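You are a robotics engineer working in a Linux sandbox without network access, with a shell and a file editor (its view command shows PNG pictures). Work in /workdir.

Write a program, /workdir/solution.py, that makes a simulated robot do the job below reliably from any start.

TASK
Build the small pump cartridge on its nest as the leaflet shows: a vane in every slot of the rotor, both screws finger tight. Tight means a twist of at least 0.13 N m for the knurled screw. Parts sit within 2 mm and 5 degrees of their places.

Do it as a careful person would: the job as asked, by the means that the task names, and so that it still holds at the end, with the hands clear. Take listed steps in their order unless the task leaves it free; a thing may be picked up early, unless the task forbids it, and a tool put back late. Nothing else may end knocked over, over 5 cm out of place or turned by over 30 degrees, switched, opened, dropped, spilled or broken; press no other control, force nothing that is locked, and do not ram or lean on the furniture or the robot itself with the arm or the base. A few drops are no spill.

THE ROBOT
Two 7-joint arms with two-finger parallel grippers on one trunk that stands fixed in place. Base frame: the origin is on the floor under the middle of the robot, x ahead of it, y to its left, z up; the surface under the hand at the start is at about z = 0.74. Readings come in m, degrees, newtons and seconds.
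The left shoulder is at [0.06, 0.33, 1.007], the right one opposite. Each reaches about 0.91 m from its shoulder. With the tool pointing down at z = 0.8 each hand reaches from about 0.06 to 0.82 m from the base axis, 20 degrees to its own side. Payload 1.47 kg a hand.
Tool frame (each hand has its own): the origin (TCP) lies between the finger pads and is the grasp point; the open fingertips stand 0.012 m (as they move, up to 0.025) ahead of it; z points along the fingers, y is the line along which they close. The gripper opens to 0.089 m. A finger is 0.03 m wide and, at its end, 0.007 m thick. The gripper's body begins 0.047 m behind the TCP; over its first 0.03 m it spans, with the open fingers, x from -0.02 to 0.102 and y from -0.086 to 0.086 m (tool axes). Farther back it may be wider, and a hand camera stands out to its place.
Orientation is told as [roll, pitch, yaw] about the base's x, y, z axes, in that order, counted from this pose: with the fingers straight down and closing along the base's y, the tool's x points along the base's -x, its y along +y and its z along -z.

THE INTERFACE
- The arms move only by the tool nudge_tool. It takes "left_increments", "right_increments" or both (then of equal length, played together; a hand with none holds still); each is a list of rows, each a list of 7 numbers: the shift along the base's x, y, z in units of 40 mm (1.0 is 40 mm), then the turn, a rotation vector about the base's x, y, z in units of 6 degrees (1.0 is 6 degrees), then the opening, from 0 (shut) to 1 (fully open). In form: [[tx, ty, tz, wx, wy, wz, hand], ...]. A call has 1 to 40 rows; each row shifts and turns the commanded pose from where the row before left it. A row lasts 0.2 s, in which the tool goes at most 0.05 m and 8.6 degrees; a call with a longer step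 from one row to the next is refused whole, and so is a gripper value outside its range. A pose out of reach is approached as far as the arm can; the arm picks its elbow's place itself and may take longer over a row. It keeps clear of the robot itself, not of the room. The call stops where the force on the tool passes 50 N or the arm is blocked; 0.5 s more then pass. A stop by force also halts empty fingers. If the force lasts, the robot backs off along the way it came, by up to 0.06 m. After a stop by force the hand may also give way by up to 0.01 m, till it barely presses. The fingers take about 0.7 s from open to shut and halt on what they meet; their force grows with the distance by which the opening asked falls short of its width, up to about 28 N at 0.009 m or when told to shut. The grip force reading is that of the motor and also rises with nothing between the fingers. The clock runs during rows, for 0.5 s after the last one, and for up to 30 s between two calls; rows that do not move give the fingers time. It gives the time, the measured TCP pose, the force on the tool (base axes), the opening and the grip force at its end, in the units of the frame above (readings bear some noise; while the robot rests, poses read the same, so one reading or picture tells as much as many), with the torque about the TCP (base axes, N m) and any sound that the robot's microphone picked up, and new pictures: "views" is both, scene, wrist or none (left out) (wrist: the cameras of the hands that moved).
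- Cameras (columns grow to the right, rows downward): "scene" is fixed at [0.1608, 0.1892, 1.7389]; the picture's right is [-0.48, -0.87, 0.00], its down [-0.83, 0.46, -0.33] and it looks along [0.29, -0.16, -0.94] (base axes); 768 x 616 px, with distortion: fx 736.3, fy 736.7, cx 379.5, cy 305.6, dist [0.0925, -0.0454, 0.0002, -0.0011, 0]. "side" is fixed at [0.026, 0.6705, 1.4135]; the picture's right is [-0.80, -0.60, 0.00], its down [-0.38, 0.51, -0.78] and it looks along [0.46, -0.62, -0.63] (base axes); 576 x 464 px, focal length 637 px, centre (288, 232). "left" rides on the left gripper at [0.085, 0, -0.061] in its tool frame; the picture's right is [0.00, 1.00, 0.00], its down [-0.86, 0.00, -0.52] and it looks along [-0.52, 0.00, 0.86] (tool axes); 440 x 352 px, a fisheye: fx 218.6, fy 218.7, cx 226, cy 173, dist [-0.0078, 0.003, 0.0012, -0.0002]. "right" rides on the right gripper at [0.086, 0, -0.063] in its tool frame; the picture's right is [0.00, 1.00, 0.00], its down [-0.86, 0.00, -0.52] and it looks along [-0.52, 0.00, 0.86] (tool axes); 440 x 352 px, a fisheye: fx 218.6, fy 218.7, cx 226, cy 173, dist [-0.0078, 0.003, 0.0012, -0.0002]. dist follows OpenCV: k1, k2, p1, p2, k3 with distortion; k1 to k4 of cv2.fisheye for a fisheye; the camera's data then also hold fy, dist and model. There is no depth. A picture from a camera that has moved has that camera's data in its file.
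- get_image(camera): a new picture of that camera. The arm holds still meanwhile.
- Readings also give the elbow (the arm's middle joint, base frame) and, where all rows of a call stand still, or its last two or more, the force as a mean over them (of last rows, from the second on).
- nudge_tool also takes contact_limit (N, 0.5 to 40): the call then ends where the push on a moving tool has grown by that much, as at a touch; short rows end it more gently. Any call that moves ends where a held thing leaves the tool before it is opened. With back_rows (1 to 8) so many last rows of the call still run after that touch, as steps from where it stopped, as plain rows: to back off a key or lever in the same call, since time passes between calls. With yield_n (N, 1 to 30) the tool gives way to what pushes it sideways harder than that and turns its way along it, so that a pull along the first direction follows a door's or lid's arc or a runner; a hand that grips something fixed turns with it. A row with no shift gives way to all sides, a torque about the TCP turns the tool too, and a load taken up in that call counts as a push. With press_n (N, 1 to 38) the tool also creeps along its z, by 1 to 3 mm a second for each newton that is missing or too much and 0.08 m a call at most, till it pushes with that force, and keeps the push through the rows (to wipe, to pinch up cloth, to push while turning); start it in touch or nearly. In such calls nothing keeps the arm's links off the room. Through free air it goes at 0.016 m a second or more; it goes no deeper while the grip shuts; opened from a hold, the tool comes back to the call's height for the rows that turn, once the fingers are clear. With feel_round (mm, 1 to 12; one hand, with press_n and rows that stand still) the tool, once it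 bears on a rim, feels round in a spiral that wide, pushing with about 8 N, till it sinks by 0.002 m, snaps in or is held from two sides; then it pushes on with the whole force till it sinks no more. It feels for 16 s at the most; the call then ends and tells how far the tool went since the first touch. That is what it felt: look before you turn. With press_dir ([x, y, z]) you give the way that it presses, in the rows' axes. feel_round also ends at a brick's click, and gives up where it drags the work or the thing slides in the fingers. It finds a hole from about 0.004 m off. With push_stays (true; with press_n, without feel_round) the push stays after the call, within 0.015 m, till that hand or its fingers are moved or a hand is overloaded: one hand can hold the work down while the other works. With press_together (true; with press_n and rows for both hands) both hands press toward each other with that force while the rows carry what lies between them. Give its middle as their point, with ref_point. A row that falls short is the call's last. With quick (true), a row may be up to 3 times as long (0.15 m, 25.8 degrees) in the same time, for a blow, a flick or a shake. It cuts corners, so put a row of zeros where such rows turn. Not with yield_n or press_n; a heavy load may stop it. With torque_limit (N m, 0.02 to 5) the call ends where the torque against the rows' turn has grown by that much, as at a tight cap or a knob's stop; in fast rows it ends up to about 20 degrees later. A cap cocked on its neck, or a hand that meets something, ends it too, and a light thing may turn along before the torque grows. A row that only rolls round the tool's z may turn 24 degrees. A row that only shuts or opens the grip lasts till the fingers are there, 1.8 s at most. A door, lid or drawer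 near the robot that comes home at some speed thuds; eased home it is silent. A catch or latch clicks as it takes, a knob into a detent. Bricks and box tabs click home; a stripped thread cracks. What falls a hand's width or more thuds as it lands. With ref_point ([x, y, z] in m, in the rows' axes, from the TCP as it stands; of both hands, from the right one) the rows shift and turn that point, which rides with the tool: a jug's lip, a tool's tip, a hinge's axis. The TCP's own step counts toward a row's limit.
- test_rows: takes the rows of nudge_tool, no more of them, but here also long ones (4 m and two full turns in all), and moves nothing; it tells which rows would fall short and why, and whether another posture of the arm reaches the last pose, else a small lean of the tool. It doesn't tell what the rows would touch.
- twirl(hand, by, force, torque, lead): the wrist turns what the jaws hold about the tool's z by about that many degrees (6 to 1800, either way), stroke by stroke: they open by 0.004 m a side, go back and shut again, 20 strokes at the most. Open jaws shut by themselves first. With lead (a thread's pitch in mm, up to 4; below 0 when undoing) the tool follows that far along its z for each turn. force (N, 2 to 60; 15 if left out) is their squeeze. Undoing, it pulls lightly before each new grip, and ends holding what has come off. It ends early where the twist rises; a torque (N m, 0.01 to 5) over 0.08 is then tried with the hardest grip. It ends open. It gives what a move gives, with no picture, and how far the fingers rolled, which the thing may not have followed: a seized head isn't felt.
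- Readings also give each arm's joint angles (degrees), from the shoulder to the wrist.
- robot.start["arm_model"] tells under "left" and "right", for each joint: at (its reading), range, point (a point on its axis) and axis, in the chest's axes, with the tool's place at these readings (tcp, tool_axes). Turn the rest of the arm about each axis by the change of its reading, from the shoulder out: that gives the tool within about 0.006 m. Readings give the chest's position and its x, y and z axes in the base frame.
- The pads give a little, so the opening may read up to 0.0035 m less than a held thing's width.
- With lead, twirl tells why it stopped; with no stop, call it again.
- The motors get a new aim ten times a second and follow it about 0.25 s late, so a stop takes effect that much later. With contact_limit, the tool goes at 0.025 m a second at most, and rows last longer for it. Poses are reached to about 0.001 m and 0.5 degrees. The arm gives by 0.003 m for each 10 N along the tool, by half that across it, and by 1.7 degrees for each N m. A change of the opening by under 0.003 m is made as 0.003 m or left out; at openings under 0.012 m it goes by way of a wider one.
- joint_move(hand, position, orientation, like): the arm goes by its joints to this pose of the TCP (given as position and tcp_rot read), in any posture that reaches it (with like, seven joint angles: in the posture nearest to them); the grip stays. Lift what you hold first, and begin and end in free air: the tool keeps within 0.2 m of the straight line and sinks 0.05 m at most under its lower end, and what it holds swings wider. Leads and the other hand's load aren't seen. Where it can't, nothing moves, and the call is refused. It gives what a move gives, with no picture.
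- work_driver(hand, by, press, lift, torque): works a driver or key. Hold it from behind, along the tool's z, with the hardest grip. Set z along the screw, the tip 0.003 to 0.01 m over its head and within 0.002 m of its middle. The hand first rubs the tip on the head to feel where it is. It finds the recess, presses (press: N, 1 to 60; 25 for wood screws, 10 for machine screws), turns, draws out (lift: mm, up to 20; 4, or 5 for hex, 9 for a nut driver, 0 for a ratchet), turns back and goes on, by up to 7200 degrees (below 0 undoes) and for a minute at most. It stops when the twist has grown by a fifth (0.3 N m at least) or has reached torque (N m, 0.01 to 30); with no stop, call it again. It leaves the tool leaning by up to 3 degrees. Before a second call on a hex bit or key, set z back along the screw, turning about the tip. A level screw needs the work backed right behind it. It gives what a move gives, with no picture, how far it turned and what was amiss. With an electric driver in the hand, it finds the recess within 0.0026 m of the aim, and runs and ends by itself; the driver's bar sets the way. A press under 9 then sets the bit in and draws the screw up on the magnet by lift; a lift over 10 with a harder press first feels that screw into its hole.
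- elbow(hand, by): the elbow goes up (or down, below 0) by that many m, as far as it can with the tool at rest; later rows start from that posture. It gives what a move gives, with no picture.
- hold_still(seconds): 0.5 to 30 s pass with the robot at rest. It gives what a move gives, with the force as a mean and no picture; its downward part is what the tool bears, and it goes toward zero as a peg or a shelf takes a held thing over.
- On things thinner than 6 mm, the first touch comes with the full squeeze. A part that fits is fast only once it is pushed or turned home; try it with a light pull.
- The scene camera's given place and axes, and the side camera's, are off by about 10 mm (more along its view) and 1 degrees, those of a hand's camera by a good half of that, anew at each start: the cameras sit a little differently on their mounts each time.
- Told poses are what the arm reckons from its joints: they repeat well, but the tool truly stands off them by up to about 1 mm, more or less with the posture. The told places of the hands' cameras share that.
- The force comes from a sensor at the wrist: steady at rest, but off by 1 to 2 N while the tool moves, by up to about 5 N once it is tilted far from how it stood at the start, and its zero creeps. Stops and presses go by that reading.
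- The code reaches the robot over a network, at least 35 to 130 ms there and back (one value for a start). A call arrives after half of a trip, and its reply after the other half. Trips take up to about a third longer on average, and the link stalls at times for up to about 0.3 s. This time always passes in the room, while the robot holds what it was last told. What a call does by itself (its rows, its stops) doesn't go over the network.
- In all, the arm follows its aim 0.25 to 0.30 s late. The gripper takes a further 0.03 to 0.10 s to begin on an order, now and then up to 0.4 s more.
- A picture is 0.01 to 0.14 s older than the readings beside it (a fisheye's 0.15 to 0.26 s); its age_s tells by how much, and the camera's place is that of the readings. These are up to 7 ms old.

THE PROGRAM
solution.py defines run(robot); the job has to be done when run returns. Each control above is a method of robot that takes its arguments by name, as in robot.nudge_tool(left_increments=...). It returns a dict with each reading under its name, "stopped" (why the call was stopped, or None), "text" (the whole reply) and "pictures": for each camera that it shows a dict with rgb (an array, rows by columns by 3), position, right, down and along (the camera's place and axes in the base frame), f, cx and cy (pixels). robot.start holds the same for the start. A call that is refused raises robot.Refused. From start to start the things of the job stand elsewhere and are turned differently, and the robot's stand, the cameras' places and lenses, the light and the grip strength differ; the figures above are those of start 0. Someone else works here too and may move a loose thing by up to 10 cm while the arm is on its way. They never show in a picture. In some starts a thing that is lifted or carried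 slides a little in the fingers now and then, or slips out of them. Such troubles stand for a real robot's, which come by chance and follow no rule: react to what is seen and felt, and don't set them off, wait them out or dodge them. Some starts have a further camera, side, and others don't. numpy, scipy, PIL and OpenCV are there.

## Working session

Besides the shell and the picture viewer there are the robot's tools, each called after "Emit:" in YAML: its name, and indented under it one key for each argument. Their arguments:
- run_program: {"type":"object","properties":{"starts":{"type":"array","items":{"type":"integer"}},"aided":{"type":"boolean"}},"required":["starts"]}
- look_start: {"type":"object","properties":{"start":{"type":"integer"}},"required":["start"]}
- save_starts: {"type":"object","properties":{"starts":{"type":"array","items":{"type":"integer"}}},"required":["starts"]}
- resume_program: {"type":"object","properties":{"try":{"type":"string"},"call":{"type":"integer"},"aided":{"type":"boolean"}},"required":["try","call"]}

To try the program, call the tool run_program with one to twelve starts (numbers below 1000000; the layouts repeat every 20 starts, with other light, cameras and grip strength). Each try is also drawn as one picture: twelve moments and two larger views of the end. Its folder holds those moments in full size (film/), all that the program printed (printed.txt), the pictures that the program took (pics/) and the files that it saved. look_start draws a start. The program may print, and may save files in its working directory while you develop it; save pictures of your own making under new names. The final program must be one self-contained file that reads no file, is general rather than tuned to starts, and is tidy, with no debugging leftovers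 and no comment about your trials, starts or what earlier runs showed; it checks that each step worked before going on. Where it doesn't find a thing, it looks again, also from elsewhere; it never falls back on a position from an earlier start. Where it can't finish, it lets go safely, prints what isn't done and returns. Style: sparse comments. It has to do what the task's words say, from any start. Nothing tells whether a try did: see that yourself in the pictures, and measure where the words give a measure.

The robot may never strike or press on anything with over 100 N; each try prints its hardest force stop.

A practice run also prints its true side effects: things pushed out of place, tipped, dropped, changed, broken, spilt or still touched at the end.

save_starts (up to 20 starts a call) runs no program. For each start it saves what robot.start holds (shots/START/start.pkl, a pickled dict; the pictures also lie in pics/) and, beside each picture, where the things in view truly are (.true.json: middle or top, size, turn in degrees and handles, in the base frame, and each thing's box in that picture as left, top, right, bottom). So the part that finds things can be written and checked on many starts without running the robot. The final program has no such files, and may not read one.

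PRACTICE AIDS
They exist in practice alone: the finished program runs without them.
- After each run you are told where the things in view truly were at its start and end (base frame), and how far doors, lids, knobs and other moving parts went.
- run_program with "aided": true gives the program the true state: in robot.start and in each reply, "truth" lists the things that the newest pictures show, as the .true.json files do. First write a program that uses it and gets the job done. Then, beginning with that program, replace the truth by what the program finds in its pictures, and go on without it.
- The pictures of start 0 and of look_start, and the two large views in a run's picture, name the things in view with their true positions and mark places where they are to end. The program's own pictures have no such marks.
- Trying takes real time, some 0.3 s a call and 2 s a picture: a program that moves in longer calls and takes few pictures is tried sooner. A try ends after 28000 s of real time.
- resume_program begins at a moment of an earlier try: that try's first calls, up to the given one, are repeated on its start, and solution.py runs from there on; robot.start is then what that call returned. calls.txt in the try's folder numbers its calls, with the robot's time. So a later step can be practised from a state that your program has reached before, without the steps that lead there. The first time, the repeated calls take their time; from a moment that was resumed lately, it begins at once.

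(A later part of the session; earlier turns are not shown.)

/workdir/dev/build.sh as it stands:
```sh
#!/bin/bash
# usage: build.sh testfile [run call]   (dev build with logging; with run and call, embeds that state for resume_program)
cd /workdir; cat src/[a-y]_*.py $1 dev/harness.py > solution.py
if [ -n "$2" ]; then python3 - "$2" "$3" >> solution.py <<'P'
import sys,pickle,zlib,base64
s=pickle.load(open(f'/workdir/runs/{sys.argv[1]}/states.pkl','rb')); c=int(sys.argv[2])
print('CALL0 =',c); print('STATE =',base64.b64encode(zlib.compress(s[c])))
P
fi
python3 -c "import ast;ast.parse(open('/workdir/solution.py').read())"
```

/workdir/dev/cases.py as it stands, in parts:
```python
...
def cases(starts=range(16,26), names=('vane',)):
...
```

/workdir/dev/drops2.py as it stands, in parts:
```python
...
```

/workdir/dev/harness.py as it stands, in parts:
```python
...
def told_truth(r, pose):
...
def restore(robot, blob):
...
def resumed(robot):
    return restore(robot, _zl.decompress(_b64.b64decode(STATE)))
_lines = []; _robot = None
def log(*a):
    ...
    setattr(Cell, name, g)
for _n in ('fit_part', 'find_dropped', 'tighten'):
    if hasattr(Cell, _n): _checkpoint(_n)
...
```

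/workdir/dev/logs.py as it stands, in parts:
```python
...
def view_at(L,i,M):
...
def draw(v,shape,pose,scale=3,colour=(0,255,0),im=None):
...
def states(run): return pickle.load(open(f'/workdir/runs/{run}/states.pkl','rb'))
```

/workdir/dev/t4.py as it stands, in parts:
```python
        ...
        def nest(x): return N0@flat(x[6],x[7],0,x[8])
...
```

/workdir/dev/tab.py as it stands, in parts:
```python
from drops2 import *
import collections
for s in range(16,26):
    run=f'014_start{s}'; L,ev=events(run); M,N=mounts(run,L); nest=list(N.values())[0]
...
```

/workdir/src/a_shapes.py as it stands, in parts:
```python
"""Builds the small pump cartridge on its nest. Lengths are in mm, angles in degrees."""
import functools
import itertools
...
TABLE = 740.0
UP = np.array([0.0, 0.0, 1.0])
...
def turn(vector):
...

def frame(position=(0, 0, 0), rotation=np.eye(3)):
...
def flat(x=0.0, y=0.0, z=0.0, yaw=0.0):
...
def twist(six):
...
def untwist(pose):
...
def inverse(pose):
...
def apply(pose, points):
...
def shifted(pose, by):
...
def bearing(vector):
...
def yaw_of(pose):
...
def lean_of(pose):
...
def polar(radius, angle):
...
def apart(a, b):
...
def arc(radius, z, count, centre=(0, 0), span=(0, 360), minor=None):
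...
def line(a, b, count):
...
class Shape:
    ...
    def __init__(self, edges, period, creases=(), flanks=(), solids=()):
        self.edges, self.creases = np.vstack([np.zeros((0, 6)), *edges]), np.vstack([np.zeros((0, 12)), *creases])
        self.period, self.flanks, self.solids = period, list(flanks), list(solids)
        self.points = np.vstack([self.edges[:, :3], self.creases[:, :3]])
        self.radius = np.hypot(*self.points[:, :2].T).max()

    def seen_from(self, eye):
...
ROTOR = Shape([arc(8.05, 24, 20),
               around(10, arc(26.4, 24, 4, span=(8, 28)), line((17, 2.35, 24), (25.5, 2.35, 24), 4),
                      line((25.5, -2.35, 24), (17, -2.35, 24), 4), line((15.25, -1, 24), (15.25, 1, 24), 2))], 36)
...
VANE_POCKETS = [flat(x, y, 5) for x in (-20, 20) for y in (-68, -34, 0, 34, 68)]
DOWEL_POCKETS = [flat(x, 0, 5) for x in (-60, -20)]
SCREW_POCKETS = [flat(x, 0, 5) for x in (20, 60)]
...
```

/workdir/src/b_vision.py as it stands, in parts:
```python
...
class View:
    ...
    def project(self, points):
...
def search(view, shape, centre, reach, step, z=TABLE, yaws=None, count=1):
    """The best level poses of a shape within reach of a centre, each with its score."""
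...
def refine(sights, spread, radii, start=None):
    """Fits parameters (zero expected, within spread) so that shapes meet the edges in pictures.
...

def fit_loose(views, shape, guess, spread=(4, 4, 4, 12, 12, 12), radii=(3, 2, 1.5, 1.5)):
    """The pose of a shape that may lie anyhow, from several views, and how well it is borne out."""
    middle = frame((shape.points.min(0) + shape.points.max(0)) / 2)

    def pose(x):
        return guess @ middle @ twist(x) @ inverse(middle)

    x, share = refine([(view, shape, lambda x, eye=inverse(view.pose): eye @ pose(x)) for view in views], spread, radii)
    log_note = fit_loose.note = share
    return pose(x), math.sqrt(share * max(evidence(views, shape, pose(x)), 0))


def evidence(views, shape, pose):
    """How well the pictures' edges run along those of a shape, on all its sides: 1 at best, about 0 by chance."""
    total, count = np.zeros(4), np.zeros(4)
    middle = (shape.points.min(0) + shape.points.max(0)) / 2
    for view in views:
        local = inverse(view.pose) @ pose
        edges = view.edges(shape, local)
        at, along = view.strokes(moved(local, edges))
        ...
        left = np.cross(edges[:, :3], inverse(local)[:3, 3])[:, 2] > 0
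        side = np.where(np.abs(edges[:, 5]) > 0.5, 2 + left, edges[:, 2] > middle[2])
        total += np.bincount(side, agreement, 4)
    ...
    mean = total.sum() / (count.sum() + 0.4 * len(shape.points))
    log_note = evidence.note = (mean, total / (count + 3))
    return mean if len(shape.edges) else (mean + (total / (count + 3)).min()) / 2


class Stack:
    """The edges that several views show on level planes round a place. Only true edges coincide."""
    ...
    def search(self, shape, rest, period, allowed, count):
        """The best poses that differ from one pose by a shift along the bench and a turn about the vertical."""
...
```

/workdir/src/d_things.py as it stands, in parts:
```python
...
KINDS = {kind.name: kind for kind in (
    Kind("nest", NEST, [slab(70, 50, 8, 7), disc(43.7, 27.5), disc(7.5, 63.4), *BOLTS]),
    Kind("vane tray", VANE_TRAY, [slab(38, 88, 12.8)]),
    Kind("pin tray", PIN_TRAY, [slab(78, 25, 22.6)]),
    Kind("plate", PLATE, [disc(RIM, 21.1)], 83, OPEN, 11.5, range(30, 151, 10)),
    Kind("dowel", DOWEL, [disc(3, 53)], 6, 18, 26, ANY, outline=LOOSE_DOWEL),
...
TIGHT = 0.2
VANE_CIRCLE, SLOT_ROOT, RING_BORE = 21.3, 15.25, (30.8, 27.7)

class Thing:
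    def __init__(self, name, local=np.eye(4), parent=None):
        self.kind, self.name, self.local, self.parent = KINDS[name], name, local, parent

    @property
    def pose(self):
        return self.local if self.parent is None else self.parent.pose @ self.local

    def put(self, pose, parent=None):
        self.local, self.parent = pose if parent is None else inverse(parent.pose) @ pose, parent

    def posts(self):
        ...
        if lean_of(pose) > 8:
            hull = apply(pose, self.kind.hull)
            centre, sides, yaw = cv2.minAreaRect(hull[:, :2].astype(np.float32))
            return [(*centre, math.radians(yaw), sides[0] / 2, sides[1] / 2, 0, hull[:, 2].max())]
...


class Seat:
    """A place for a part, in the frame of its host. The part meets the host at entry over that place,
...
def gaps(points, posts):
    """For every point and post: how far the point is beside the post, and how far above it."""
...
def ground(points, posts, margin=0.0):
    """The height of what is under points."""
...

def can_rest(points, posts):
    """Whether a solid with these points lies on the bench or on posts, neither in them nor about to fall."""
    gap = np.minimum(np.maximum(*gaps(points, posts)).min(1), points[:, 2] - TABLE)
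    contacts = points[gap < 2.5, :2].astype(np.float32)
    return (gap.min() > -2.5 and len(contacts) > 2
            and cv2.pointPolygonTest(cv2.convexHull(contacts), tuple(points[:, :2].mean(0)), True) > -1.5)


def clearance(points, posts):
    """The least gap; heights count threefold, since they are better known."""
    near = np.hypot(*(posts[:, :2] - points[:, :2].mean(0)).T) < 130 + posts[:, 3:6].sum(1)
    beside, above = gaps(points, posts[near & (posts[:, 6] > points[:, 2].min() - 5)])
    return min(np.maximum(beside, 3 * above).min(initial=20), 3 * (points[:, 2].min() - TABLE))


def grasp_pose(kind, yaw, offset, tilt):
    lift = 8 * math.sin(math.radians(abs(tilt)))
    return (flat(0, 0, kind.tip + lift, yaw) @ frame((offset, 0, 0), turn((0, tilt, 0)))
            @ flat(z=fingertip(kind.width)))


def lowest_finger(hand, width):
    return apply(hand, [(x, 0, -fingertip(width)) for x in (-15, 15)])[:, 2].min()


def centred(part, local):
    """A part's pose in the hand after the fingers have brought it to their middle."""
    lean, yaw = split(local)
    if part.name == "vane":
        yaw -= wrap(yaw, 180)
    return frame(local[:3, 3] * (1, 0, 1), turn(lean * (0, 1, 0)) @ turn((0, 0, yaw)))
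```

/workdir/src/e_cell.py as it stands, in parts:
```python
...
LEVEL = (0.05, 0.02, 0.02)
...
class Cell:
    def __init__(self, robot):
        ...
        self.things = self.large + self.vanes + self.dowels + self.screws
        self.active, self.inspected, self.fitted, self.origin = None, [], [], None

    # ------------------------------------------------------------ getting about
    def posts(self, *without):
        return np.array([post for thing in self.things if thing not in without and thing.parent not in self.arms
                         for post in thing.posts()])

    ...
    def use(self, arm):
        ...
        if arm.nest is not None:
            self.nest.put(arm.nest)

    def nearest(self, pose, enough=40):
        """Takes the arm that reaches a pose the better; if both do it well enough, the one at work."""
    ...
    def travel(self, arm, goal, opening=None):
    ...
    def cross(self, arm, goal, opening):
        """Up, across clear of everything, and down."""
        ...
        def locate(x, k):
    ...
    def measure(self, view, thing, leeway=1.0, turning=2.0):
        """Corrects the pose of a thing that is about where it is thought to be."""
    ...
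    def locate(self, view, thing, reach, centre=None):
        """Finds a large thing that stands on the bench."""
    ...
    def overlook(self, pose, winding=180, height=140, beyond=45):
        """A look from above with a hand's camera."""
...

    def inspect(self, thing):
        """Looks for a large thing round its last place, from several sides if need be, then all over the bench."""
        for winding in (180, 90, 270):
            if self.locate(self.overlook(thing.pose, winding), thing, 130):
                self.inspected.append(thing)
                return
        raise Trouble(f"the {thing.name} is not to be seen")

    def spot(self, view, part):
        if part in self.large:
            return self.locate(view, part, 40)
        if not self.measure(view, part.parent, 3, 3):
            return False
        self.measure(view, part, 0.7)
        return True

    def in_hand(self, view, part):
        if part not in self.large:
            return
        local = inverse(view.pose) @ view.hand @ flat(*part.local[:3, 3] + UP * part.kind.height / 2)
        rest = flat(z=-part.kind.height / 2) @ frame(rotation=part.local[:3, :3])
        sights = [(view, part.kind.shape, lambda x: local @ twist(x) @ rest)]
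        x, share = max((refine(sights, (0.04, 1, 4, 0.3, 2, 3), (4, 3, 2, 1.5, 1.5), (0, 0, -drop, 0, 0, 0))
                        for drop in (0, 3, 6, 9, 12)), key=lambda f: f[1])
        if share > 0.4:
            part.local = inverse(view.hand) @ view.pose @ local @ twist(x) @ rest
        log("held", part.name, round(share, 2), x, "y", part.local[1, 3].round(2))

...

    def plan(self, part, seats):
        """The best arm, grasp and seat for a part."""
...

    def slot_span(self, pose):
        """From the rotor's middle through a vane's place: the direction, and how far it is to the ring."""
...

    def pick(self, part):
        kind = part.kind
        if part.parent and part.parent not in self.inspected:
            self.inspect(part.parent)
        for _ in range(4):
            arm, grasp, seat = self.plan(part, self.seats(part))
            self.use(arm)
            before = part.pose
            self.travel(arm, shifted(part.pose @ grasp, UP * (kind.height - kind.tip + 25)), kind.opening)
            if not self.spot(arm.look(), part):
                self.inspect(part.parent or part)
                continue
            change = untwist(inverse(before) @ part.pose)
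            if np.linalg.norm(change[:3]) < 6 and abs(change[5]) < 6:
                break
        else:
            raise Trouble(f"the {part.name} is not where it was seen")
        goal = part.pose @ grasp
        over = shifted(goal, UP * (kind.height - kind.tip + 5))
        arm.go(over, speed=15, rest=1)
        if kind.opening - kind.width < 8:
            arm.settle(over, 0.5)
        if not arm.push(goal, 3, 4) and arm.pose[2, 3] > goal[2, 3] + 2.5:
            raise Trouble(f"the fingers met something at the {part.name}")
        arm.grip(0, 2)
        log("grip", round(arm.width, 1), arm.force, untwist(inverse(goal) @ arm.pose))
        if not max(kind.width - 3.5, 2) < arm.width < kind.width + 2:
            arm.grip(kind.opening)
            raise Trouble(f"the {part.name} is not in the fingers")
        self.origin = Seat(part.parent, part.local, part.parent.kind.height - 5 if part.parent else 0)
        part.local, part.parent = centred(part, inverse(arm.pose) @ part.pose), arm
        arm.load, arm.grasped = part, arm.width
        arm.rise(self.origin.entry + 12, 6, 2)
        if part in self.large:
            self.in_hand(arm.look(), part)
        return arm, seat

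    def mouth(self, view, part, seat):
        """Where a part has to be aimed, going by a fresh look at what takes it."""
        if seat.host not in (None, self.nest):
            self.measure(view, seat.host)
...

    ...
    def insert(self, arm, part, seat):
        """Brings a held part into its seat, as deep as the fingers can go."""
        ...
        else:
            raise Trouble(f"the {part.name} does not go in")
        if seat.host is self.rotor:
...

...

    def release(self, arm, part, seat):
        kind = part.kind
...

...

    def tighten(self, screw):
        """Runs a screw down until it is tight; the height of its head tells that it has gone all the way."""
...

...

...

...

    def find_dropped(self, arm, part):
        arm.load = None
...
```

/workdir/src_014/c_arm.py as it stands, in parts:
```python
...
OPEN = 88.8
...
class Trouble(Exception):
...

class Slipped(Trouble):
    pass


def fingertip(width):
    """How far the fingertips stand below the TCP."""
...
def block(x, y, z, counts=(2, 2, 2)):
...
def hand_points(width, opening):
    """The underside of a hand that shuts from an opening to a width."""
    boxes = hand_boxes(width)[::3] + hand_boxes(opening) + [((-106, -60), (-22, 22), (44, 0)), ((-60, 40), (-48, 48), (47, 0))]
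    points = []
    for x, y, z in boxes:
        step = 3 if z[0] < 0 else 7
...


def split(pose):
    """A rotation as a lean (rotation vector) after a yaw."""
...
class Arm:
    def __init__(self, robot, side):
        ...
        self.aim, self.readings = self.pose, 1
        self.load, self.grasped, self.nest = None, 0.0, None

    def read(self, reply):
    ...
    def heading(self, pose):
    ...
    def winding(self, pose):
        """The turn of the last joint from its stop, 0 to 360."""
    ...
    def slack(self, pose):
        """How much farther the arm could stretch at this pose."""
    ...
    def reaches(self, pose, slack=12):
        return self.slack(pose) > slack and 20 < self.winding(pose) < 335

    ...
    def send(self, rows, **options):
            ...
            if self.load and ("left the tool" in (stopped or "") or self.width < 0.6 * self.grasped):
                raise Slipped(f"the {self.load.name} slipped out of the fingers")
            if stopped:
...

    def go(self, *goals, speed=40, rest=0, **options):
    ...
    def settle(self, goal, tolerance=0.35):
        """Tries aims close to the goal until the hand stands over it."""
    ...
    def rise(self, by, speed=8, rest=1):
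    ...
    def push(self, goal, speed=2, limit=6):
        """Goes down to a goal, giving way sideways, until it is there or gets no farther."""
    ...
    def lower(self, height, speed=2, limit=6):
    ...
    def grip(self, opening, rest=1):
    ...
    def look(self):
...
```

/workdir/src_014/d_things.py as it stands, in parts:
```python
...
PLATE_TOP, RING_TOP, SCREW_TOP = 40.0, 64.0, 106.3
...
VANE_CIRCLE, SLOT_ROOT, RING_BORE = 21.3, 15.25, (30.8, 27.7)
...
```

View /workdir/v/bench.png

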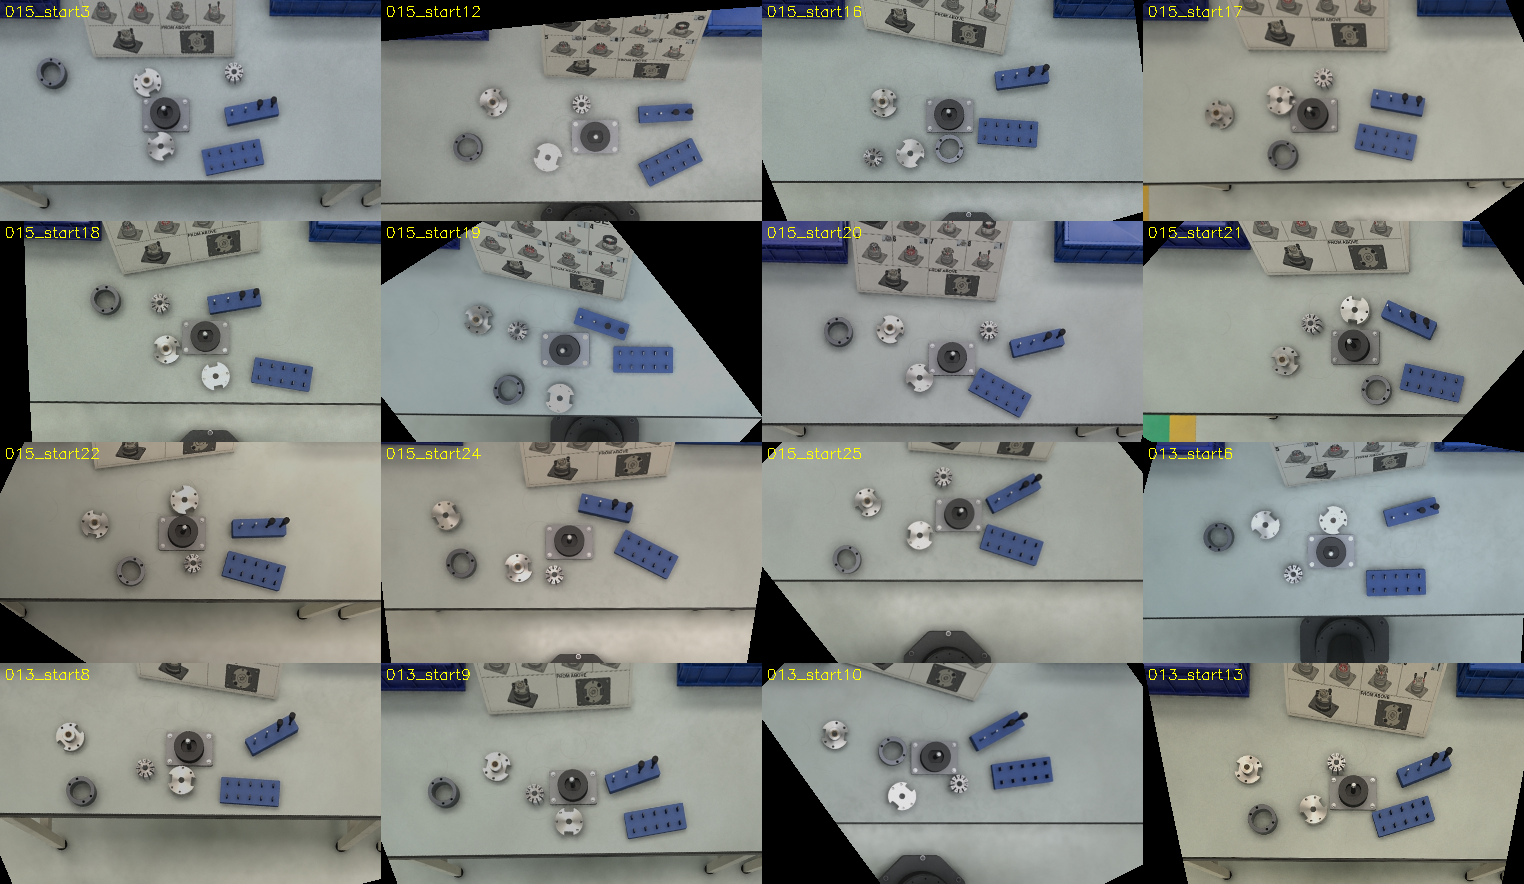

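```bash
cd /workdir; python3 - <<'E'
s=open('src/a_shapes.py').read().replace("import functools","import collections\nimport functools"); open('src/a_shapes.py','w').write(s)

s=open('src/b_vision.py').read()
s=s.replace('''    total, count = np.zeros(4), np.zeros(4)
    middle = (shape.points.min(0) + shape.points.max(0)) / 2
''','''    total, count = np.zeros(4), np.zeros(4)
''').replace("edges[:, 2] > middle[2])","edges[:, 2] > shape.middle[2])")
s=s.replace('''    log_note = evidence.note = (mean, total / (count + 3))
    return mean if len(shape.edges) else (mean + (total / (count + 3)).min()) / 2''','''    return mean if len(shape.edges) else (mean + (total / (count + 3))[count > 3].min(initial=mean)) / 2''')
a=s.index("def fit_loose("); b=s.index("def evidence(")
s=s[:a]+'''def fit_loose(views, shape, guess, spread, radii=(3, 2, 1.5, 1.5)):
    """The pose of a shape in any attitude, and how well it is borne out; spread is in the base's axes."""
    middle = frame(apply(guess, shape.middle))

    def pose(x):
        return middle @ twist(x) @ inverse(middle) @ guess

    x, share = refine([(view, shape, lambda x, eye=inverse(view.pose): eye @ pose(x)) for view in views], spread, radii)
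    return pose(x), math.sqrt(share * max(evidence(views, shape, pose(x)), 0))


'''+s[b:]
open('src/b_vision.py','w').write(s)
s=open('src/a_shapes.py').read()
s=s.replace('''        self.radius = np.hypot(*self.points[:, :2].T).max()
''','''        self.radius, self.middle = np.hypot(*self.points[:, :2].T).max(), UP * self.points[:, 2].max() / 2
''')
open('src/a_shapes.py','w').write(s)

s=open('src/c_arm.py').read()
s=s.replace('''class Slipped(Trouble):
    pass
''','''class Lost(Trouble):
    """The part is not where it was thought to be."""


class Stuck(Trouble):
    """Nothing more can be done with the part for now."""
''').replace("raise Slipped(","raise Lost(")
s=s.replace('''    """The underside of a hand that shuts from an opening to a width."""''','''    """The underside and the back of a hand that shuts from an opening to a width."""''')
s=s.replace('''    points = []
    for x, y, z in boxes:''','''    points = [block((15, 18), (y, y), (-20, 40), (2, 1, 9)) for y in (-opening / 2 - 7, opening / 2 + 7)]
    points += [arc(45, z, 7, span=(-90, 90))[:, :3] for z in range(60, 300, 15)]
    for x, y, z in boxes:''')
s=s.replace('''        return self.slack(pose) > slack and 20 < self.winding(pose) < 335''','''        outward = pose[:3, 2] @ polar(1, self.heading(pose))
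        return self.slack(pose) > slack and 20 < self.winding(pose) < 335 and abs(outward) < 0.5''')
s=s.replace("self.load, self.grasped, self.nest = None, 0.0, None","self.load, self.grasped, self.gape, self.nest = None, 0.0, OPEN, None")
open('src/c_arm.py','w').write(s)

s=open('src/d_things.py').read()
s=s.replace('''        self.kind, self.name, self.local, self.parent = KINDS[name], name, local, parent
''','''        self.kind, self.name, self.local, self.parent = KINDS[name], name, local, parent
        self.lost, self.misses = False, []
''')
s=s.replace('''    def put(self, pose, parent=None):''','''    @property
    def hull(self):
        return apply(self.pose, self.kind.hull)

    def put(self, pose, parent=None):''')
s=s.replace('''            hull = apply(pose, self.kind.hull)
''','''            hull = self.hull
''')
s=s.replace('''VANE_CIRCLE, SLOT_ROOT''','''
# How a fallen part may lie, as turns from upright: level on something, or leaning against it.
RESTS = {"vane": ([(0, 0, 0), (90, 0, 0), (0, 90, 0)], [(70, 0, 0), (45, 0, 0), (20, 0, 0), (0, 70, 0)]),
         "dowel": ([(0, 0, 0), (90, 0, 0)], [(75, 0, 0), (55, 0, 0)]),
         "screw": ([(83.2, 0, 0)], [(65, 0, 0), (100, 0, 0), (115, 0, 0)])}
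DISC_RESTS = ([(0, 0, 0)], [(12, 0, 0), (25, 0, 0), (40, 0, 0), (55, 0, 0)])
HELD, FREE = (3, 3, 0.02, 0.02, 0.02, 8), (4, 4, 4, 12, 12, 12)
VANE_CIRCLE, SLOT_ROOT''')
a=s.index("def can_rest(")
s=s[:a]+'''def can_rest(points, posts):
    """Whether a solid with these points lies on the bench or on posts, neither in them nor about to fall."""
    gap = np.minimum(np.maximum(*gaps(points, posts)).min(1), points[:, 2] - TABLE)
    middle, contacts = points.mean(0), points[gap < 2.5, :2].astype(np.float32)
    return (gap.min() > -2.5 and np.maximum(*gaps(middle[None], posts)).min() > 1 and len(contacts) > 2
            and cv2.pointPolygonTest(cv2.convexHull(contacts), tuple(middle[:2]), True) > -1.5)


def clearance(points, posts):
    """The least gap; heights count threefold, since they are better known."""
    low = points[points[:, 2] < posts[:, 6].max() + 7]
    beside, above = gaps(low, posts[posts[:, 6] > points[:, 2].min() - 5])
    return min(np.maximum(beside, 3 * above).min(initial=20), 3 * (points[:, 2].min() - TABLE))


def lowest_finger(hand, width):
    return apply(hand, [(x, 0, -fingertip(width)) for x in (-15, 15)])[:, 2].min()


def resting(kind, rotation, x, y, level):
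    hull = kind.hull @ rotation.T
    return frame((*((x, y) - (rotation @ kind.outline.middle)[:2]), level - hull[:, 2].min()), rotation)


def end_for_end(part):
    """The poses that describe a part equally well."""
    middle = frame(part.kind.outline.middle)
    return [part.pose @ middle @ twist((0, 0, 0, roll, 0, 0)) @ inverse(middle)
            for roll in ((0,) if part.name == "screw" else (0, 180))]


# ---------------------------------------------------------------- grasps

# The part's pose, the hand's pose in that frame, the width held, the opening on the way, and a cost.
Grasp = collections.namedtuple("Grasp", "part hand width opening cost")


def pads(x, y, z, closing, tilt, width):
    """The hand whose fingertips have their middle at a point."""
    return flat(x, y, z, closing - 90) @ frame(rotation=turn((0, tilt, 0))) @ flat(z=fingertip(width))


def upright_grasps(part):
    kind = part.kind
    for tilt, closing, half, offset, lift in itertools.product(
            (0, 6, -6, 12, -12, 18, -18, 25, -25), kind.closings, (0, 180), kind.offsets,
            (0, 3.5) if part.name == "vane" else (0,)):
        height = kind.tip + lift + 8 * math.sin(math.radians(abs(tilt)))
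        hand = pads(*polar(offset, closing + half - 90)[:2], height, closing + half, tilt, kind.width)
        yield Grasp(part.pose, hand, kind.width, kind.opening, abs(tilt) + 0.2 * abs(offset) + 5 * lift)


def low_hand(corner, axis, width):
    """The hand that lies far over towards an axis, camera up, with the low corner of its fingertips at a point."""
    side = polar(1, bearing(axis) + 90)
    return (frame(corner, np.column_stack([axis, side, np.cross(axis, side)]) @ turn((0, 63, 0)))
            @ frame((-15, 0, fingertip(width))))


def upending_grasps(part):
    """For a part that lies down: low and by one end, so that a quarter turn of the hand stands it up."""
    kind = part.kind
    for pose in end_for_end(part):
        if part.name == "vane" and np.abs(pose[2, :2]).max() < 0.99:
            continue
        width = 11 if part.name == "vane" and abs(pose[2, 1]) > 0.5 else kind.width
        corner = apply(pose, UP * (kind.height - (6.5 if part.name == "vane" else 12)))
        corner[2] = max(part.hull[:, 2].min() + 0.6, corner[2] - 5)
        yield Grasp(pose, inverse(pose) @ low_hand(corner, pose[:3, 2], width), width, width + 10, 0)


def lifting_grasps(part):
    """For a small part however it lies: from above, by whatever bit of it the fingers can get at."""
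    kind, pose = part.kind, part.pose
    if part.name == "vane":
        core, spans = part.hull, [(bearing(axis), width) for axis, width in zip(pose[:3, :3].T, (11, 4, 24))
                                  if abs(axis[2]) < 0.45]
    else:
        core = apply(pose, line(UP * (54 if part.name == "screw" else 1), UP * (kind.height - 1), 30)[:, :3])
        spans = [(bearing(pose[:3, 2]) + 90, kind.width)]
    for (closing, width), half, tilt, offset, lift in itertools.product(
            spans, (0, 180), (0, 4, -4, 12, -12, 25, -25), range(-36, 37, 4), (0, 1, 3, 6, 10, 15, 22)):
        hand = pads(*core.mean(0) + polar(offset, closing + 90), closing + half, tilt, width)
        hand = shifted(hand, UP * (part.hull[:, 2].min() + 0.6 + lift - lowest_finger(hand, width)))
        x, _, z = apply(inverse(hand), core).T
        held = (np.abs(x) < 14.5) & (z > -fingertip(width))
        bite = min(np.ptp(x[held]), 12) * min(z[held].max() + fingertip(width), 5) if held.any() else 0
        if bite > 11:
            yield Grasp(pose, inverse(pose) @ hand, width, width + 10, 300 / bite + 0.3 * abs(tilt) + 0.1 * abs(offset))
'''
open('src/d_things.py','w').write(s)
E
grep -n "grasp_pose\|centred\|Slipped" src/*.py
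```

```text
src/e_cell.py:244:            grasp = grasp_pose(kind, closing + half, offset, tilt)
src/e_cell.py:312:        part.local, part.parent = centred(part, inverse(arm.pose) @ part.pose), arm
src/e_cell.py:444:            except Slipped as trouble:
```

```bash
cd /workdir; python3 - <<'E'
s=open('src/e_cell.py').read()
s=s.replace('''        self.active, self.inspected, self.fitted, self.origin = None, [], [], None
''','''        self.active, self.inspected, self.fitted, self.origin, self.area = None, [], [], None, None
''')
s=s.replace('''if thing not in without and thing.parent not in self.arms
                         for post''','''if thing not in without and not thing.lost
                         and thing.parent not in self.arms for post''')
s=s.replace('''        self.nest.put(arm.nest)
        log("mount"''','''        self.nest.put(arm.nest)
        self.area = np.sort([thing.pose[:2, 3] for thing in self.large], 0)[[0, -1]]
        log("mount"''')
# inspect / spot
a=s.index("    def inspect(self, thing):"); b=s.index("    def in_hand(")
s=s[:a]+'''    def inspect(self, thing):
        """Looks for a large thing round its last place, from several sides if need be."""
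        for winding in (180, 90, 270):
            if self.locate(self.overlook(thing.pose, winding), thing, 130):
                self.inspected.append(thing)
                return
        raise Lost(f"the {thing.name} is not to be seen")

    def on_bench(self, part):
        return part in self.large and part.pose[2, 3] < TABLE + 1 and lean_of(part.pose) < 1

    def spot(self, view, part):
        """A last look at a part before it is gripped."""
        if self.on_bench(part):
            return self.locate(view, part, 40)
        if part.parent:
            found = self.measure(view, part.parent, 3, 3)
            self.measure(view, part, 0.7 if found else 0.01)
            return found
        view.posts = self.posts(part)
        pose, score = fit_loose([view], part.kind.outline, part.pose, (1.5, 1.5, 0.02, 0.02, 0.02, 3))
        log("spot", round(score, 2), untwist(pose @ inverse(part.pose))[5].round(1), apply(pose, part.kind.outline.middle) - apply(part.pose, part.kind.outline.middle))
        if score > 0.45:
            part.put(pose)
        return True

'''+s[b:]
# plan + pick
a=s.index("    def plan(self, part, seats):"); b=s.index("    def slot_span(")
s=s[:a]+'''    def pockets(self, part):
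        """The free pockets for a part in its tray."""
        tray, places = {"vane": (self.vane_tray, VANE_POCKETS), "dowel": (self.pin_tray, DOWEL_POCKETS),
                        "screw": (self.pin_tray, SCREW_POCKETS)}.get(part.name, (None, []))
        return [Seat(tray, place, tray.kind.height - 5) for place in places
                if all(apart(other.local, place) > 6 for other in self.things if other.parent is tray and other is not part)]

    def grid(self, step, margin):
        """Places all over the part of the bench where the things were set out."""
        spans = (self.area + np.outer((-1, 1), margin)).T
        return block(*spans, (TABLE, TABLE), [int(np.ptp(span) / step) + 2 for span in spans] + [1])

    def spots(self, part, count=4):
        """Roomy places on the bench, near a part and well within reach."""
        arm = max(self.arms, key=lambda arm: arm.slack(flat(*part.pose[:3, 3])))
        places = np.array([place for place in self.grid(45, (-25, 70)) if arm.slack(flat(*place + UP * 120)) > 35
                           and np.hypot(*(place - arm.shoulder)[:2]) > 330])
        room = gaps(places, self.posts(part))[0].min(1)
        merit = np.minimum(room, 130) - 0.15 * np.hypot(*(places - part.pose[:3, 3]).T[:2])
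        return arm, [places[k] for k in np.argsort(-merit) if room[k] > sum(part.kind.bodies[0][2:5]) + 35][:count]

    def stands(self, part):
        return [Seat(None, flat(*place, yaw), 0) for place in self.spots(part)[1] for yaw in range(0, 360, 30)]

    def berths(self, part):
        """Places for a part as it lies, turned so that the hand has room to upend it."""
        arm, places = self.spots(part, 12)
        points, seats = hand_points(10, 40), []
        for place, side in itertools.product(places, (90, -90)):
            way = arm.heading(flat(*place)) + side
            hand = low_hand(place + UP * 4, polar(1, way), 10)
            if arm.reaches(hand) and self.room(apply(hand, points), self.posts(part)) > 10:
                seats += [Seat(None, resting(part.kind, turn(UP * (way + half - bearing(part.pose[:3, 2])))
                                             @ part.pose[:3, :3], *place[:2], TABLE), 0)
                          for half in ((0,) if part.name == "screw" else (0, 180))]
        return seats[:8]

    def ways(self, part):
        """Grasps and the places that they can serve: first its seat, then steps on the way there."""
        lean = lean_of(part.pose)
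        if self.on_bench(part) or part not in self.large and lean < 10:
            yield upright_grasps(part), self.seats(part)
        if part in self.large:
            yield upright_grasps(part), self.stands(part)
        elif not part.parent:
            if abs(lean - 88) < 10:
                yield upending_grasps(part), self.stands(part) if part.name == "vane" else self.seats(part)
            yield lifting_grasps(part), self.berths(part)

    def room(self, points, posts):
        """The clearance of a hand from things, and from the leaflet that leans behind them."""
        return min(clearance(points, posts), self.area[1, 0] + 90 - (points[:, 0] - 0.45 * (points[:, 2] - TABLE)).max())

    def plan(self, part):
        """The best arm, grasp and seat for a part."""
        posts, shapes = self.posts(part), functools.cache(hand_points)
        for grasps, seats in self.ways(part):
            best = (math.inf, None)
            for grasp in sorted(grasps, key=lambda grasp: grasp.cost):
                if grasp.cost > best[0] - 3:
                    break
                pick, points = grasp.part @ grasp.hand, shapes(grasp.width, grasp.opening)
                arms = [arm for arm in self.arms if arm.reaches(pick) and arm.reaches(shifted(pick, UP * 80), 4)]
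                room = self.room(apply(pick, points), posts) if arms else 0
                if room < 1:
                    continue
                cost = grasp.cost + 40 / room + sum(8 for miss in part.misses if np.abs(miss - pick).max() < 2)
                for seat in seats:
                    place = seat.pose @ grasp.hand
                    place = shifted(place, UP * max(0, seat.floor + 2 - lowest_finger(place, grasp.width)))
                    able = [arm for arm in arms if arm.reaches(place) and arm.reaches(shifted(place, UP * 60), 4)]
                    if not able or cost > best[0]:
                        continue
                    space = self.room(apply(place, points), posts)
                    for arm in able if space > 1 else ():
                        total = (cost + 20 / space + 60 / min(arm.slack(pick), arm.slack(place))
                                 + 2 * (arm is not self.active) + abs(arm.winding(pick) - arm.winding(place)) / 120)
                        if seat.host is self.rotor:
                            total += self.slot_span(seat.pose)[1] - RING_BORE[1]
                        if total < best[0]:
                            best = (total, (arm, grasp, seat))
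                            log_note = (arm.side, round(float(total), 1), 'w', grasp.width, 'lean', round(lean_of(pick)), round(lean_of(place)), 'room', round(float(room), 1), round(float(space), 1), 'wind', round(arm.winding(pick)), round(arm.winding(place)), seat.host and seat.host.name, seat.pose[:2, 3].round().tolist())
            if best[1]:
                log("plan", part.name, log_note)
                return best[1]
        raise Stuck(f"no hand can bring the {part.name} to its place")

'''+s[b:]
a=s.index("    def pick(self, part):"); b=s.index("    def mouth(")
s=s[:a]+'''    def pick(self, part):
        kind = part.kind
        if part.parent and part.parent not in self.inspected:
            self.inspect(part.parent)
        for _ in range(4):
            arm, grasp, seat = self.plan(part)
            self.use(arm)
            part.put(grasp.part, part.parent)
            goal = part.pose @ grasp.hand
            way = part.pose[:3, 2] if part in self.large else UP
            depth = (part.hull @ way).max() - apply(goal, (0, 0, -fingertip(grasp.width))) @ way
            depth = max(depth, part.hull[:, 2].max() - lowest_finger(goal, grasp.width))
            self.travel(arm, shifted(goal, way * (depth + 25)), grasp.opening)
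            if not self.spot(arm.look(), part):
                self.inspect(part.parent or part)
                continue
            change = untwist(inverse(grasp.part) @ part.pose)
            if np.linalg.norm(change[:3]) < 6 and np.linalg.norm(change[3:]) < 6:
                break
        else:
            raise Lost(f"the {part.name} is not where it was seen")
        goal = part.pose @ grasp.hand
        part.misses.append(goal)
        over = shifted(goal, way * (depth + 5))
        arm.go(over, speed=15, rest=1)
        if grasp.opening - grasp.width < 8:
            arm.settle(over, 0.5)
        on_floor = lowest_finger(goal, grasp.width) < part.hull[:, 2].min() + 1
        if not arm.push(shifted(goal, -UP * 2 * on_floor), 1.5 if on_floor else 3, 4):
            if arm.pose[2, 3] > goal[2, 3] + (1.8 if on_floor else 2.5):
                raise Lost(f"the fingers met something at the {part.name}")
            if on_floor:
                log("floor", arm.pose[2, 3] - goal[2, 3], arm.force)
                arm.go(shifted(arm.pose, UP * 0.5), speed=2)
                goal = shifted(goal, UP * (arm.aim[2, 3] - goal[2, 3]))
        arm.grip(0, 2)
        log("grip", round(arm.width, 1), arm.force, untwist(inverse(goal) @ arm.pose))
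        if not max(grasp.width - 3.5, 2) < arm.width < grasp.width + 2:
            arm.grip(grasp.opening)
            raise Lost(f"the {part.name} is not in the fingers")
        part.misses.pop()
        self.origin = Seat(part.parent, part.local, part.parent.kind.height - 5 if part.parent else 0)
        part.local, part.parent = twist(untwist(inverse(arm.pose) @ goal) * (1, 0, 1, 0, 1, 0)) @ inverse(grasp.hand), arm
        arm.load, arm.grasped, arm.gape = part, arm.width, grasp.opening
        arm.rise(self.origin.entry + 12, 6, 2)
        if part in self.large:
            self.in_hand(arm.look(), part)
        return arm, seat

'''+s[b:]
a=s.index("    def release(self"); b=s.index("    def tighten(")
s=s[:a]+'''    def tamp(self, arm):
        """Presses on the rotor with the fingers shut, and tells whether all under them is flush with it."""
        arm.grip(0)
        arm.lower(arm.pose[2, 3] - lowest_finger(arm.pose, 0) + TABLE + RING_TOP - 2, 1.5, 10)
        return lowest_finger(arm.pose, 0) < TABLE + RING_TOP + 2

    def release(self, arm, part, seat):
        arm.load = None
        arm.grip(arm.gape, 2)
        part.local, part.parent = seat.local, seat.host
        depth = part.hull[:, 2].max() - lowest_finger(arm.pose, arm.width)
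        if seat.floor > TABLE:
            depth = part.kind.height - part.kind.tip
            arm.grip(0)
            if arm.width > 2:
                log("stuck", arm.width)
                arm.grip(arm.gape)
                arm.rise(depth + 8)
                if not self.tamp(arm):
                    raise Lost(f"the {part.name} sticks out")
            arm.opening = arm.gape
        arm.rise(depth + 25, 10, 3)

    def verify(self, arm, part):
        if part.name in ("vane", "screw"):
            return
        view, seat = arm.look(), part.pose
        if part is self.rotor:
            part.put(search(view, ROTOR, seat[:2, 3], 1, 0.7, seat[2, 3], yaw_of(seat) + np.arange(-18, 18, 2))[0][1], self.nest)
        if not self.measure(view, part) and part in self.large or apart(part.pose, seat) > 2.5:
            raise Lost(f"the {part.name} does not sit right")
        if part.name == "dowel":
            self.measure(view, self.plate)

    def advance(self, part):
        """Takes a part to its seat, or a step on the way there."""
        arm, seat = self.pick(part)
        try:
            self.insert(arm, part, seat)
        except Stuck as trouble:
            log("TROUBLE", trouble)
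            seat = self.origin
            self.insert(arm, part, seat)
        self.release(arm, part, seat)
        if seat.host is None:
            part.lost = True
        elif seat is not self.origin:
            self.fitted.append(part)
            self.verify(arm, part)
        log("truth", told_truth(self.robot, part.pose))

    def lose(self, part):
        """Lets go of what may be left in the fingers, and backs off."""
        arm = self.active
        if arm.load:
            arm.load = None
            arm.grip(arm.gape, 8)
        part.put(part.pose)
        part.lost = True
        if part in self.fitted:
            self.fitted.remove(part)

    def build(self, part):
        for _ in range(12):
            try:
                if part.lost:
                    self.hunt(part)
                if part not in self.fitted:
                    self.advance(part)
                if part in self.fitted:
                    return
            except Lost as trouble:
                log("TROUBLE", trouble)
                self.lose(part)
        raise Stuck(f"the {part.name} could not be fitted")

    def build_all(self, parts):
        """Fits parts of a kind; one that cannot be got at waits until the others are out of the way."""
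        waiting, failures = [part for part in parts if part not in self.fitted], 0
        while waiting:
            part = waiting.pop(0)
            try:
                self.build(part)
                failures = 0
            except Stuck as trouble:
                log("TROUBLE postponed", trouble)
                waiting.append(part)
                failures += 1
                if failures >= len(waiting) or self.active.load:
                    raise

'''+s[b:]
s=s.replace('raise Trouble(f"the {part.name} does not go in")','raise Stuck(f"the {part.name} does not go in")')
a=s.index("    def find_dropped(")
s=s[:a]+'''    # ------------------------------------------------------------ parts that have fallen

    def recognise(self, views, part, centre, reach):
        """The poses that a part may have near a place, each with its score and its seat if it is in one."""
        kind, shape, posts = part.kind, part.kind.outline, self.posts()
        for view in views:
            view.posts = posts
        stack = Stack(views, centre[:2, 3], reach, 1.5 if part in self.large else 1.0)
        heights = ground(stack.grid.reshape(-1, 3), posts).reshape(stack.grid.shape[:2]).round(1)
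        level, leaning = RESTS.get(part.name, DISC_RESTS)
        guesses = []
        for height in np.unique(heights):
            top = cv2.erode((heights == height).astype(np.uint8), np.ones((int(9 / stack.step),) * 2))
            for rest in level + leaning if top.any() else ():
                overhang = 7 if rest in level else 7 + max(shape.radius, kind.height / 2)
                allowed = cv2.dilate(top, np.ones((2 * int(overhang / stack.step) + 1,) * 2)) > 0
                period = shape.period if not any(rest) else 180 if 90 in rest else 360
                guesses += [(pose, rest in level) for pose in
                            stack.search(shape, resting(kind, turn(rest), 0, 0, height), period, allowed, 8)
                            if part in self.large or np.maximum(*gaps(apply(pose, kind.hull), posts)).min() > -3]
        found = []
        for guess, is_level in sorted(guesses, key=lambda guess: -evidence(views, shape, guess[0]))[:30]:
            if part in self.large and not is_level:
                guess = fit_loose(views, shape, guess, FREE)[0]
                guess = max((guess @ flat(yaw=spin) for spin in range(0, shape.period, 4)),
                            key=lambda pose: evidence(views, shape, pose))
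            for spread, credit in ((FREE, 0.9), (HELD, 1.0))[:1 + is_level]:
                pose, score = fit_loose(views, shape, guess, spread)
                if part in self.large or can_rest(apply(pose, kind.hull), posts):
                    found.append((credit * score, pose, None))
        seats = [] if part.name == "vane" else self.seats(part)
        for seat in self.pockets(part) + seats[::1 if part in self.large else 12]:
            if apart(seat.pose, centre) < 1.4 * reach:
                spins = range(-18, 18, 6) if part is self.rotor else (0,)
                pose, score = max((fit_loose(views, shape, seat.pose @ flat(yaw=spin), (0.7, 0.7, *LEVEL, 2))
                                   for spin in spins), key=lambda f: f[1])
                found.append((1.1 * score, pose, seat))
        return sorted(found, key=lambda f: -f[0])

    def look_for(self, part, centre, reach, windings):
        centre = flat(*np.clip(centre[:2, 3], *(self.area + ((-40, -150), (10, 150)))), TABLE)
        if self.active and self.active.winding(self.active.pose) > 180:
            windings = windings[::-1]
        found = self.recognise([self.overlook(centre, winding, 125, 10) for winding in windings], part, centre, reach)
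        log("look_for", centre[:2, 3], [(round(s, 2), (apply(p, part.kind.outline.middle) - UP * TABLE).round().tolist(), round(lean_of(p)), bool(t)) for s, p, t in found[:3]])
        return found

    def hunt(self, part):
        """Finds a part round the place where it was last, or else anywhere on the bench."""
        middle = frame(part.kind.outline.middle)
        last = part.pose @ middle
        for centre in [last] + sorted((flat(*place) for place in self.grid(200, (0, 60))), key=lambda pose: apart(pose, last)):
            found, doubts = self.look_for(part, centre, 125, (45, 135, 225, 315)), []
            for score, pose, _ in found:
                if 0.3 < score and found[0][0] < 0.6 and all(apart(pose @ middle, other) > 15 for other in doubts):
                    doubts.append(pose @ middle)
            if doubts:
                found = sorted((f for doubt in doubts[:3] for f in self.look_for(part, doubt, 30, (30, 100, 180, 260, 330))),
                               key=lambda f: -f[0])
            if found and found[0][0] > 0.42:
                _, pose, seat = found[0]
                part.put(pose, seat and seat.host)
                part.put(max(end_for_end(part), key=lambda pose: pose[2, 2]), part.parent)
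                break
        else:
            raise Stuck(f"the {part.name} is nowhere to be seen")
        part.lost = False
        if seat and seat.host not in (self.vane_tray, self.pin_tray):
            self.fitted.append(part)
        log("found", [(t["centre"], t["yaw"], t["tilt"]) for t in self.robot.last.get("truth", []) if part.name in t["name"] and np.hypot(*(1000 * np.array(t["centre"][:2]) - (part.pose @ middle)[:2, 3])) < 12])
'''
open('src/e_cell.py','w').write(s)
s=open('dev/harness.py').read()
s=s.replace("('fit_part', 'find_dropped', 'tighten')","('advance', 'hunt', 'tighten')")
s=s.replace('''    return restore(robot, _zl.decompress(_b64.b64decode(STATE)))''','''    c = restore(robot, _zl.decompress(_b64.b64decode(STATE)))
    for t in c.things: t.__dict__.setdefault('lost', False); t.__dict__.setdefault('misses', [])
    for a in c.arms: a.__dict__.setdefault('gape', 14); a.__dict__.setdefault('joints', np.array(robot.start.get(a.side + '_joint angles', [0] * 7), float))
    if not hasattr(c, 'area'): c.area = AREA
    return c''')
open('dev/harness.py','w').write(s)
s=open('dev/build.sh').read()
s=s.replace("print('CALL0 =',c)","""import re,numpy as np
l=next(l for l in open(f'/workdir/runs/{sys.argv[1]}/log.txt') if "('nest'," in l or '# AREA' in l)
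a=np.sort(np.array([[float(u),float(v)] for u,v in re.findall(r'\\[(-?[\\d.]+), (-?[\\d.]+)\\]',l)]),0)[[0,-1]]; print('AREA = np.array(',a.tolist(),'); log("# AREA", AREA.tolist())')
print('CALL0 =',c)""")
open('dev/build.sh','w').write(s)
E
cat > dev/det.py <<'E'
from cases import *
import os
IMS=[];LAB=[]
def prep(c,run):
    for t in c.things: t.__dict__.setdefault('lost',t.pose[2,3]<100); t.__dict__.setdefault('misses',[])
    l=next(l for l in open(f'/workdir/runs/{run}/log.txt') if "('nest'," in l)
    c.area=np.sort(np.array([[float(u),float(v)] for u,v in re.findall(r'\[(-?[\d.]+), (-?[\d.]+)\]',l)]),0)[[0,-1]]
    return c
if __name__=='__main__':
  for e in cases(list(map(int,sys.argv[2:])),sys.argv[1].split(',')):
    t0=time.time(); c=prep(restore(states(e['run'])[e['call']]),e['run']); part=c.things[e['index']]; kind=part.kind; part.lost=True
    if c.cover not in c.fitted and c.cover.parent is not None and part is not c.cover: c.cover.lost=True
    views=[view_at(e['L'],j,e['M']) for j in e['views']]
    others=[1000*np.array(t['centre']) for t in e['loose']]; new=[1000*np.array(t['centre']) for t in e['new']]
    found=c.recognise(views,part,flat(*e['at']),125); res=[]
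    for s,p,seat in found:
        m=apply(p,kind.outline.middle)
        res.append((s,min([np.linalg.norm(m-o) for o in others],default=99),min([np.linalg.norm(m-o) for o in new],default=99),lean_of(p),m,p))
    hit=next((r for r in res if r[2]<3),None); fp=next((r for r in res if r[1]>7),None) if others else None
    f=lambda r: None if r is None else f'{r[0]:.2f} d {r[1]:.1f} lean {r[3]:.0f} z {r[4][2]-740:.1f}'
    print(e['start'],e['call'],e['name'],[(round(1000*t['centre'][2]-740),t['tilt']) for t in e['new']],'|',f(hit),'| FP',f(fp),'' if others else [f(r)+str(r[4][:2].round()) for r in res[:1]],f'{time.time()-t0:.0f}s',flush=True)
    if res:
        r=res[0]
        for v in views:
            im=draw(v,kind.outline,r[5],2); q=(v.project(r[4])+.5)*2
            IMS.append(cv2.getRectSubPix(im,(250,250),tuple(map(float,q)))); LAB.append(f"{e['start']}:{e['call']} {r[0]:.2f}")
  pickle.dump((IMS,LAB),open(f'/tmp/ims{sys.argv[2]}.pkl','wb'))
E
cd dev; time (python3 det.py dowel,screw,ring,cover 16 17 18 19 > /tmp/a.txt &  python3 det.py dowel,screw,ring,cover 20 21 22 23 24 25 > /tmp/b.txt; wait); cat /tmp/a.txt /tmp/b.txt
```

```text
16 88 dowel [(3, 90)] | 0.46 d 0.8 lean 90 z 2.7 | FP 0.37 d 60.2 lean 90 z 2.7  6s
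16 104 dowel [(3, 90)] | 0.48 d 0.8 lean 90 z 2.7 | FP 0.29 d 55.0 lean 90 z 2.7  5s
16 120 screw [] | None | FP None ['0.45 d 99.0 lean 83 z 46.9[557.  75.]'] 7s
16 136 screw [] | None | FP None ['0.45 d 99.0 lean 83 z 46.9[557.  75.]'] 7s
16 154 ring [(39, 47)] | 0.58 d 0.9 lean 48 z 39.1 | FP 0.30 d 48.7 lean 1 z 28.1  21s
16 174 cover [(32, 31)] | None | FP 0.25 d 131.4 lean 56 z 48.9  15s
17 310 screw [] | None | FP None ['0.17 d 99.0 lean 101 z 77.7[561.  80.]'] 6s
17 326 screw [] | None | FP None ['0.36 d 99.0 lean 83 z 6.9[550. -18.]'] 7s
18 322 screw [] | None | FP None ['0.62 d 99.0 lean 83 z 6.9[ 608. -158.]'] 8s
18 338 screw [] | None | FP None ['0.20 d 99.0 lean 82 z 71.4[549.   7.]'] 7s
19 322 screw [] | None | FP None ['0.19 d 99.0 lean 83 z 29.5[554. -44.]'] 7s
19 338 screw [] | None | FP None ['0.33 d 99.0 lean 116 z 25.2[ 583. -123.]'] 6s
20 67 dowel [(11, 72)] | None | FP 0.32 d 9.4 lean 59 z 17.2  6s
20 83 dowel [(9, 104)] | None | FP 0.38 d 110.5 lean 91 z 12.2  5s
20 99 screw [] | None | FP None ['0.19 d 99.0 lean 83 z 14.9[545.  21.]'] 6s
20 115 screw [] | None | FP None ['0.20 d 99.0 lean 83 z 14.9[451.  -3.]'] 7s
20 135 ring [(35, 38)] | 0.62 d 1.4 lean 38 z 34.8 | FP 0.42 d 64.0 lean 0 z 27.9  20s
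20 152 cover [(25, 20)] | 0.62 d 0.7 lean 19 z 25.3 | FP 0.40 d 271.6 lean 59 z 49.7  12s
21 328 screw [] | None | FP None ['0.38 d 99.0 lean 0 z 75.2[475.  24.]'] 6s
21 344 screw [] | None | FP None ['0.51 d 99.0 lean 83 z 6.9[ 441. -116.]'] 6s
22 299 screw [] | None | FP None ['0.18 d 99.0 lean 99 z 20.2[574.  62.]'] 6s
22 316 screw [] | None | FP None ['0.41 d 99.0 lean 83 z 6.9[554. -48.]'] 7s
23 303 screw [] | None | FP None ['0.20 d 99.0 lean 83 z 6.9[411.  -1.]'] 6s
23 319 screw [] | None | FP None ['0.26 d 99.0 lean 93 z 11.4[409.  -6.]'] 6s
24 306 screw [] | None | FP None ['0.34 d 99.0 lean 83 z 6.9[657. -44.]'] 7s
24 322 screw [] | None | FP None ['0.37 d 99.0 lean 83 z 6.9[630. -86.]'] 7s
25 338 screw [] | None | FP None ['0.52 d 99.0 lean 83 z 6.9[ 647. -170.]'] 7s
25 355 screw [] | None | FP None ['0.53 d 99.0 lean 83 z 6.9[562. 123.]'] 6s
real	2m0.341s
user	3m40.026s
sys	0m1.041s
```

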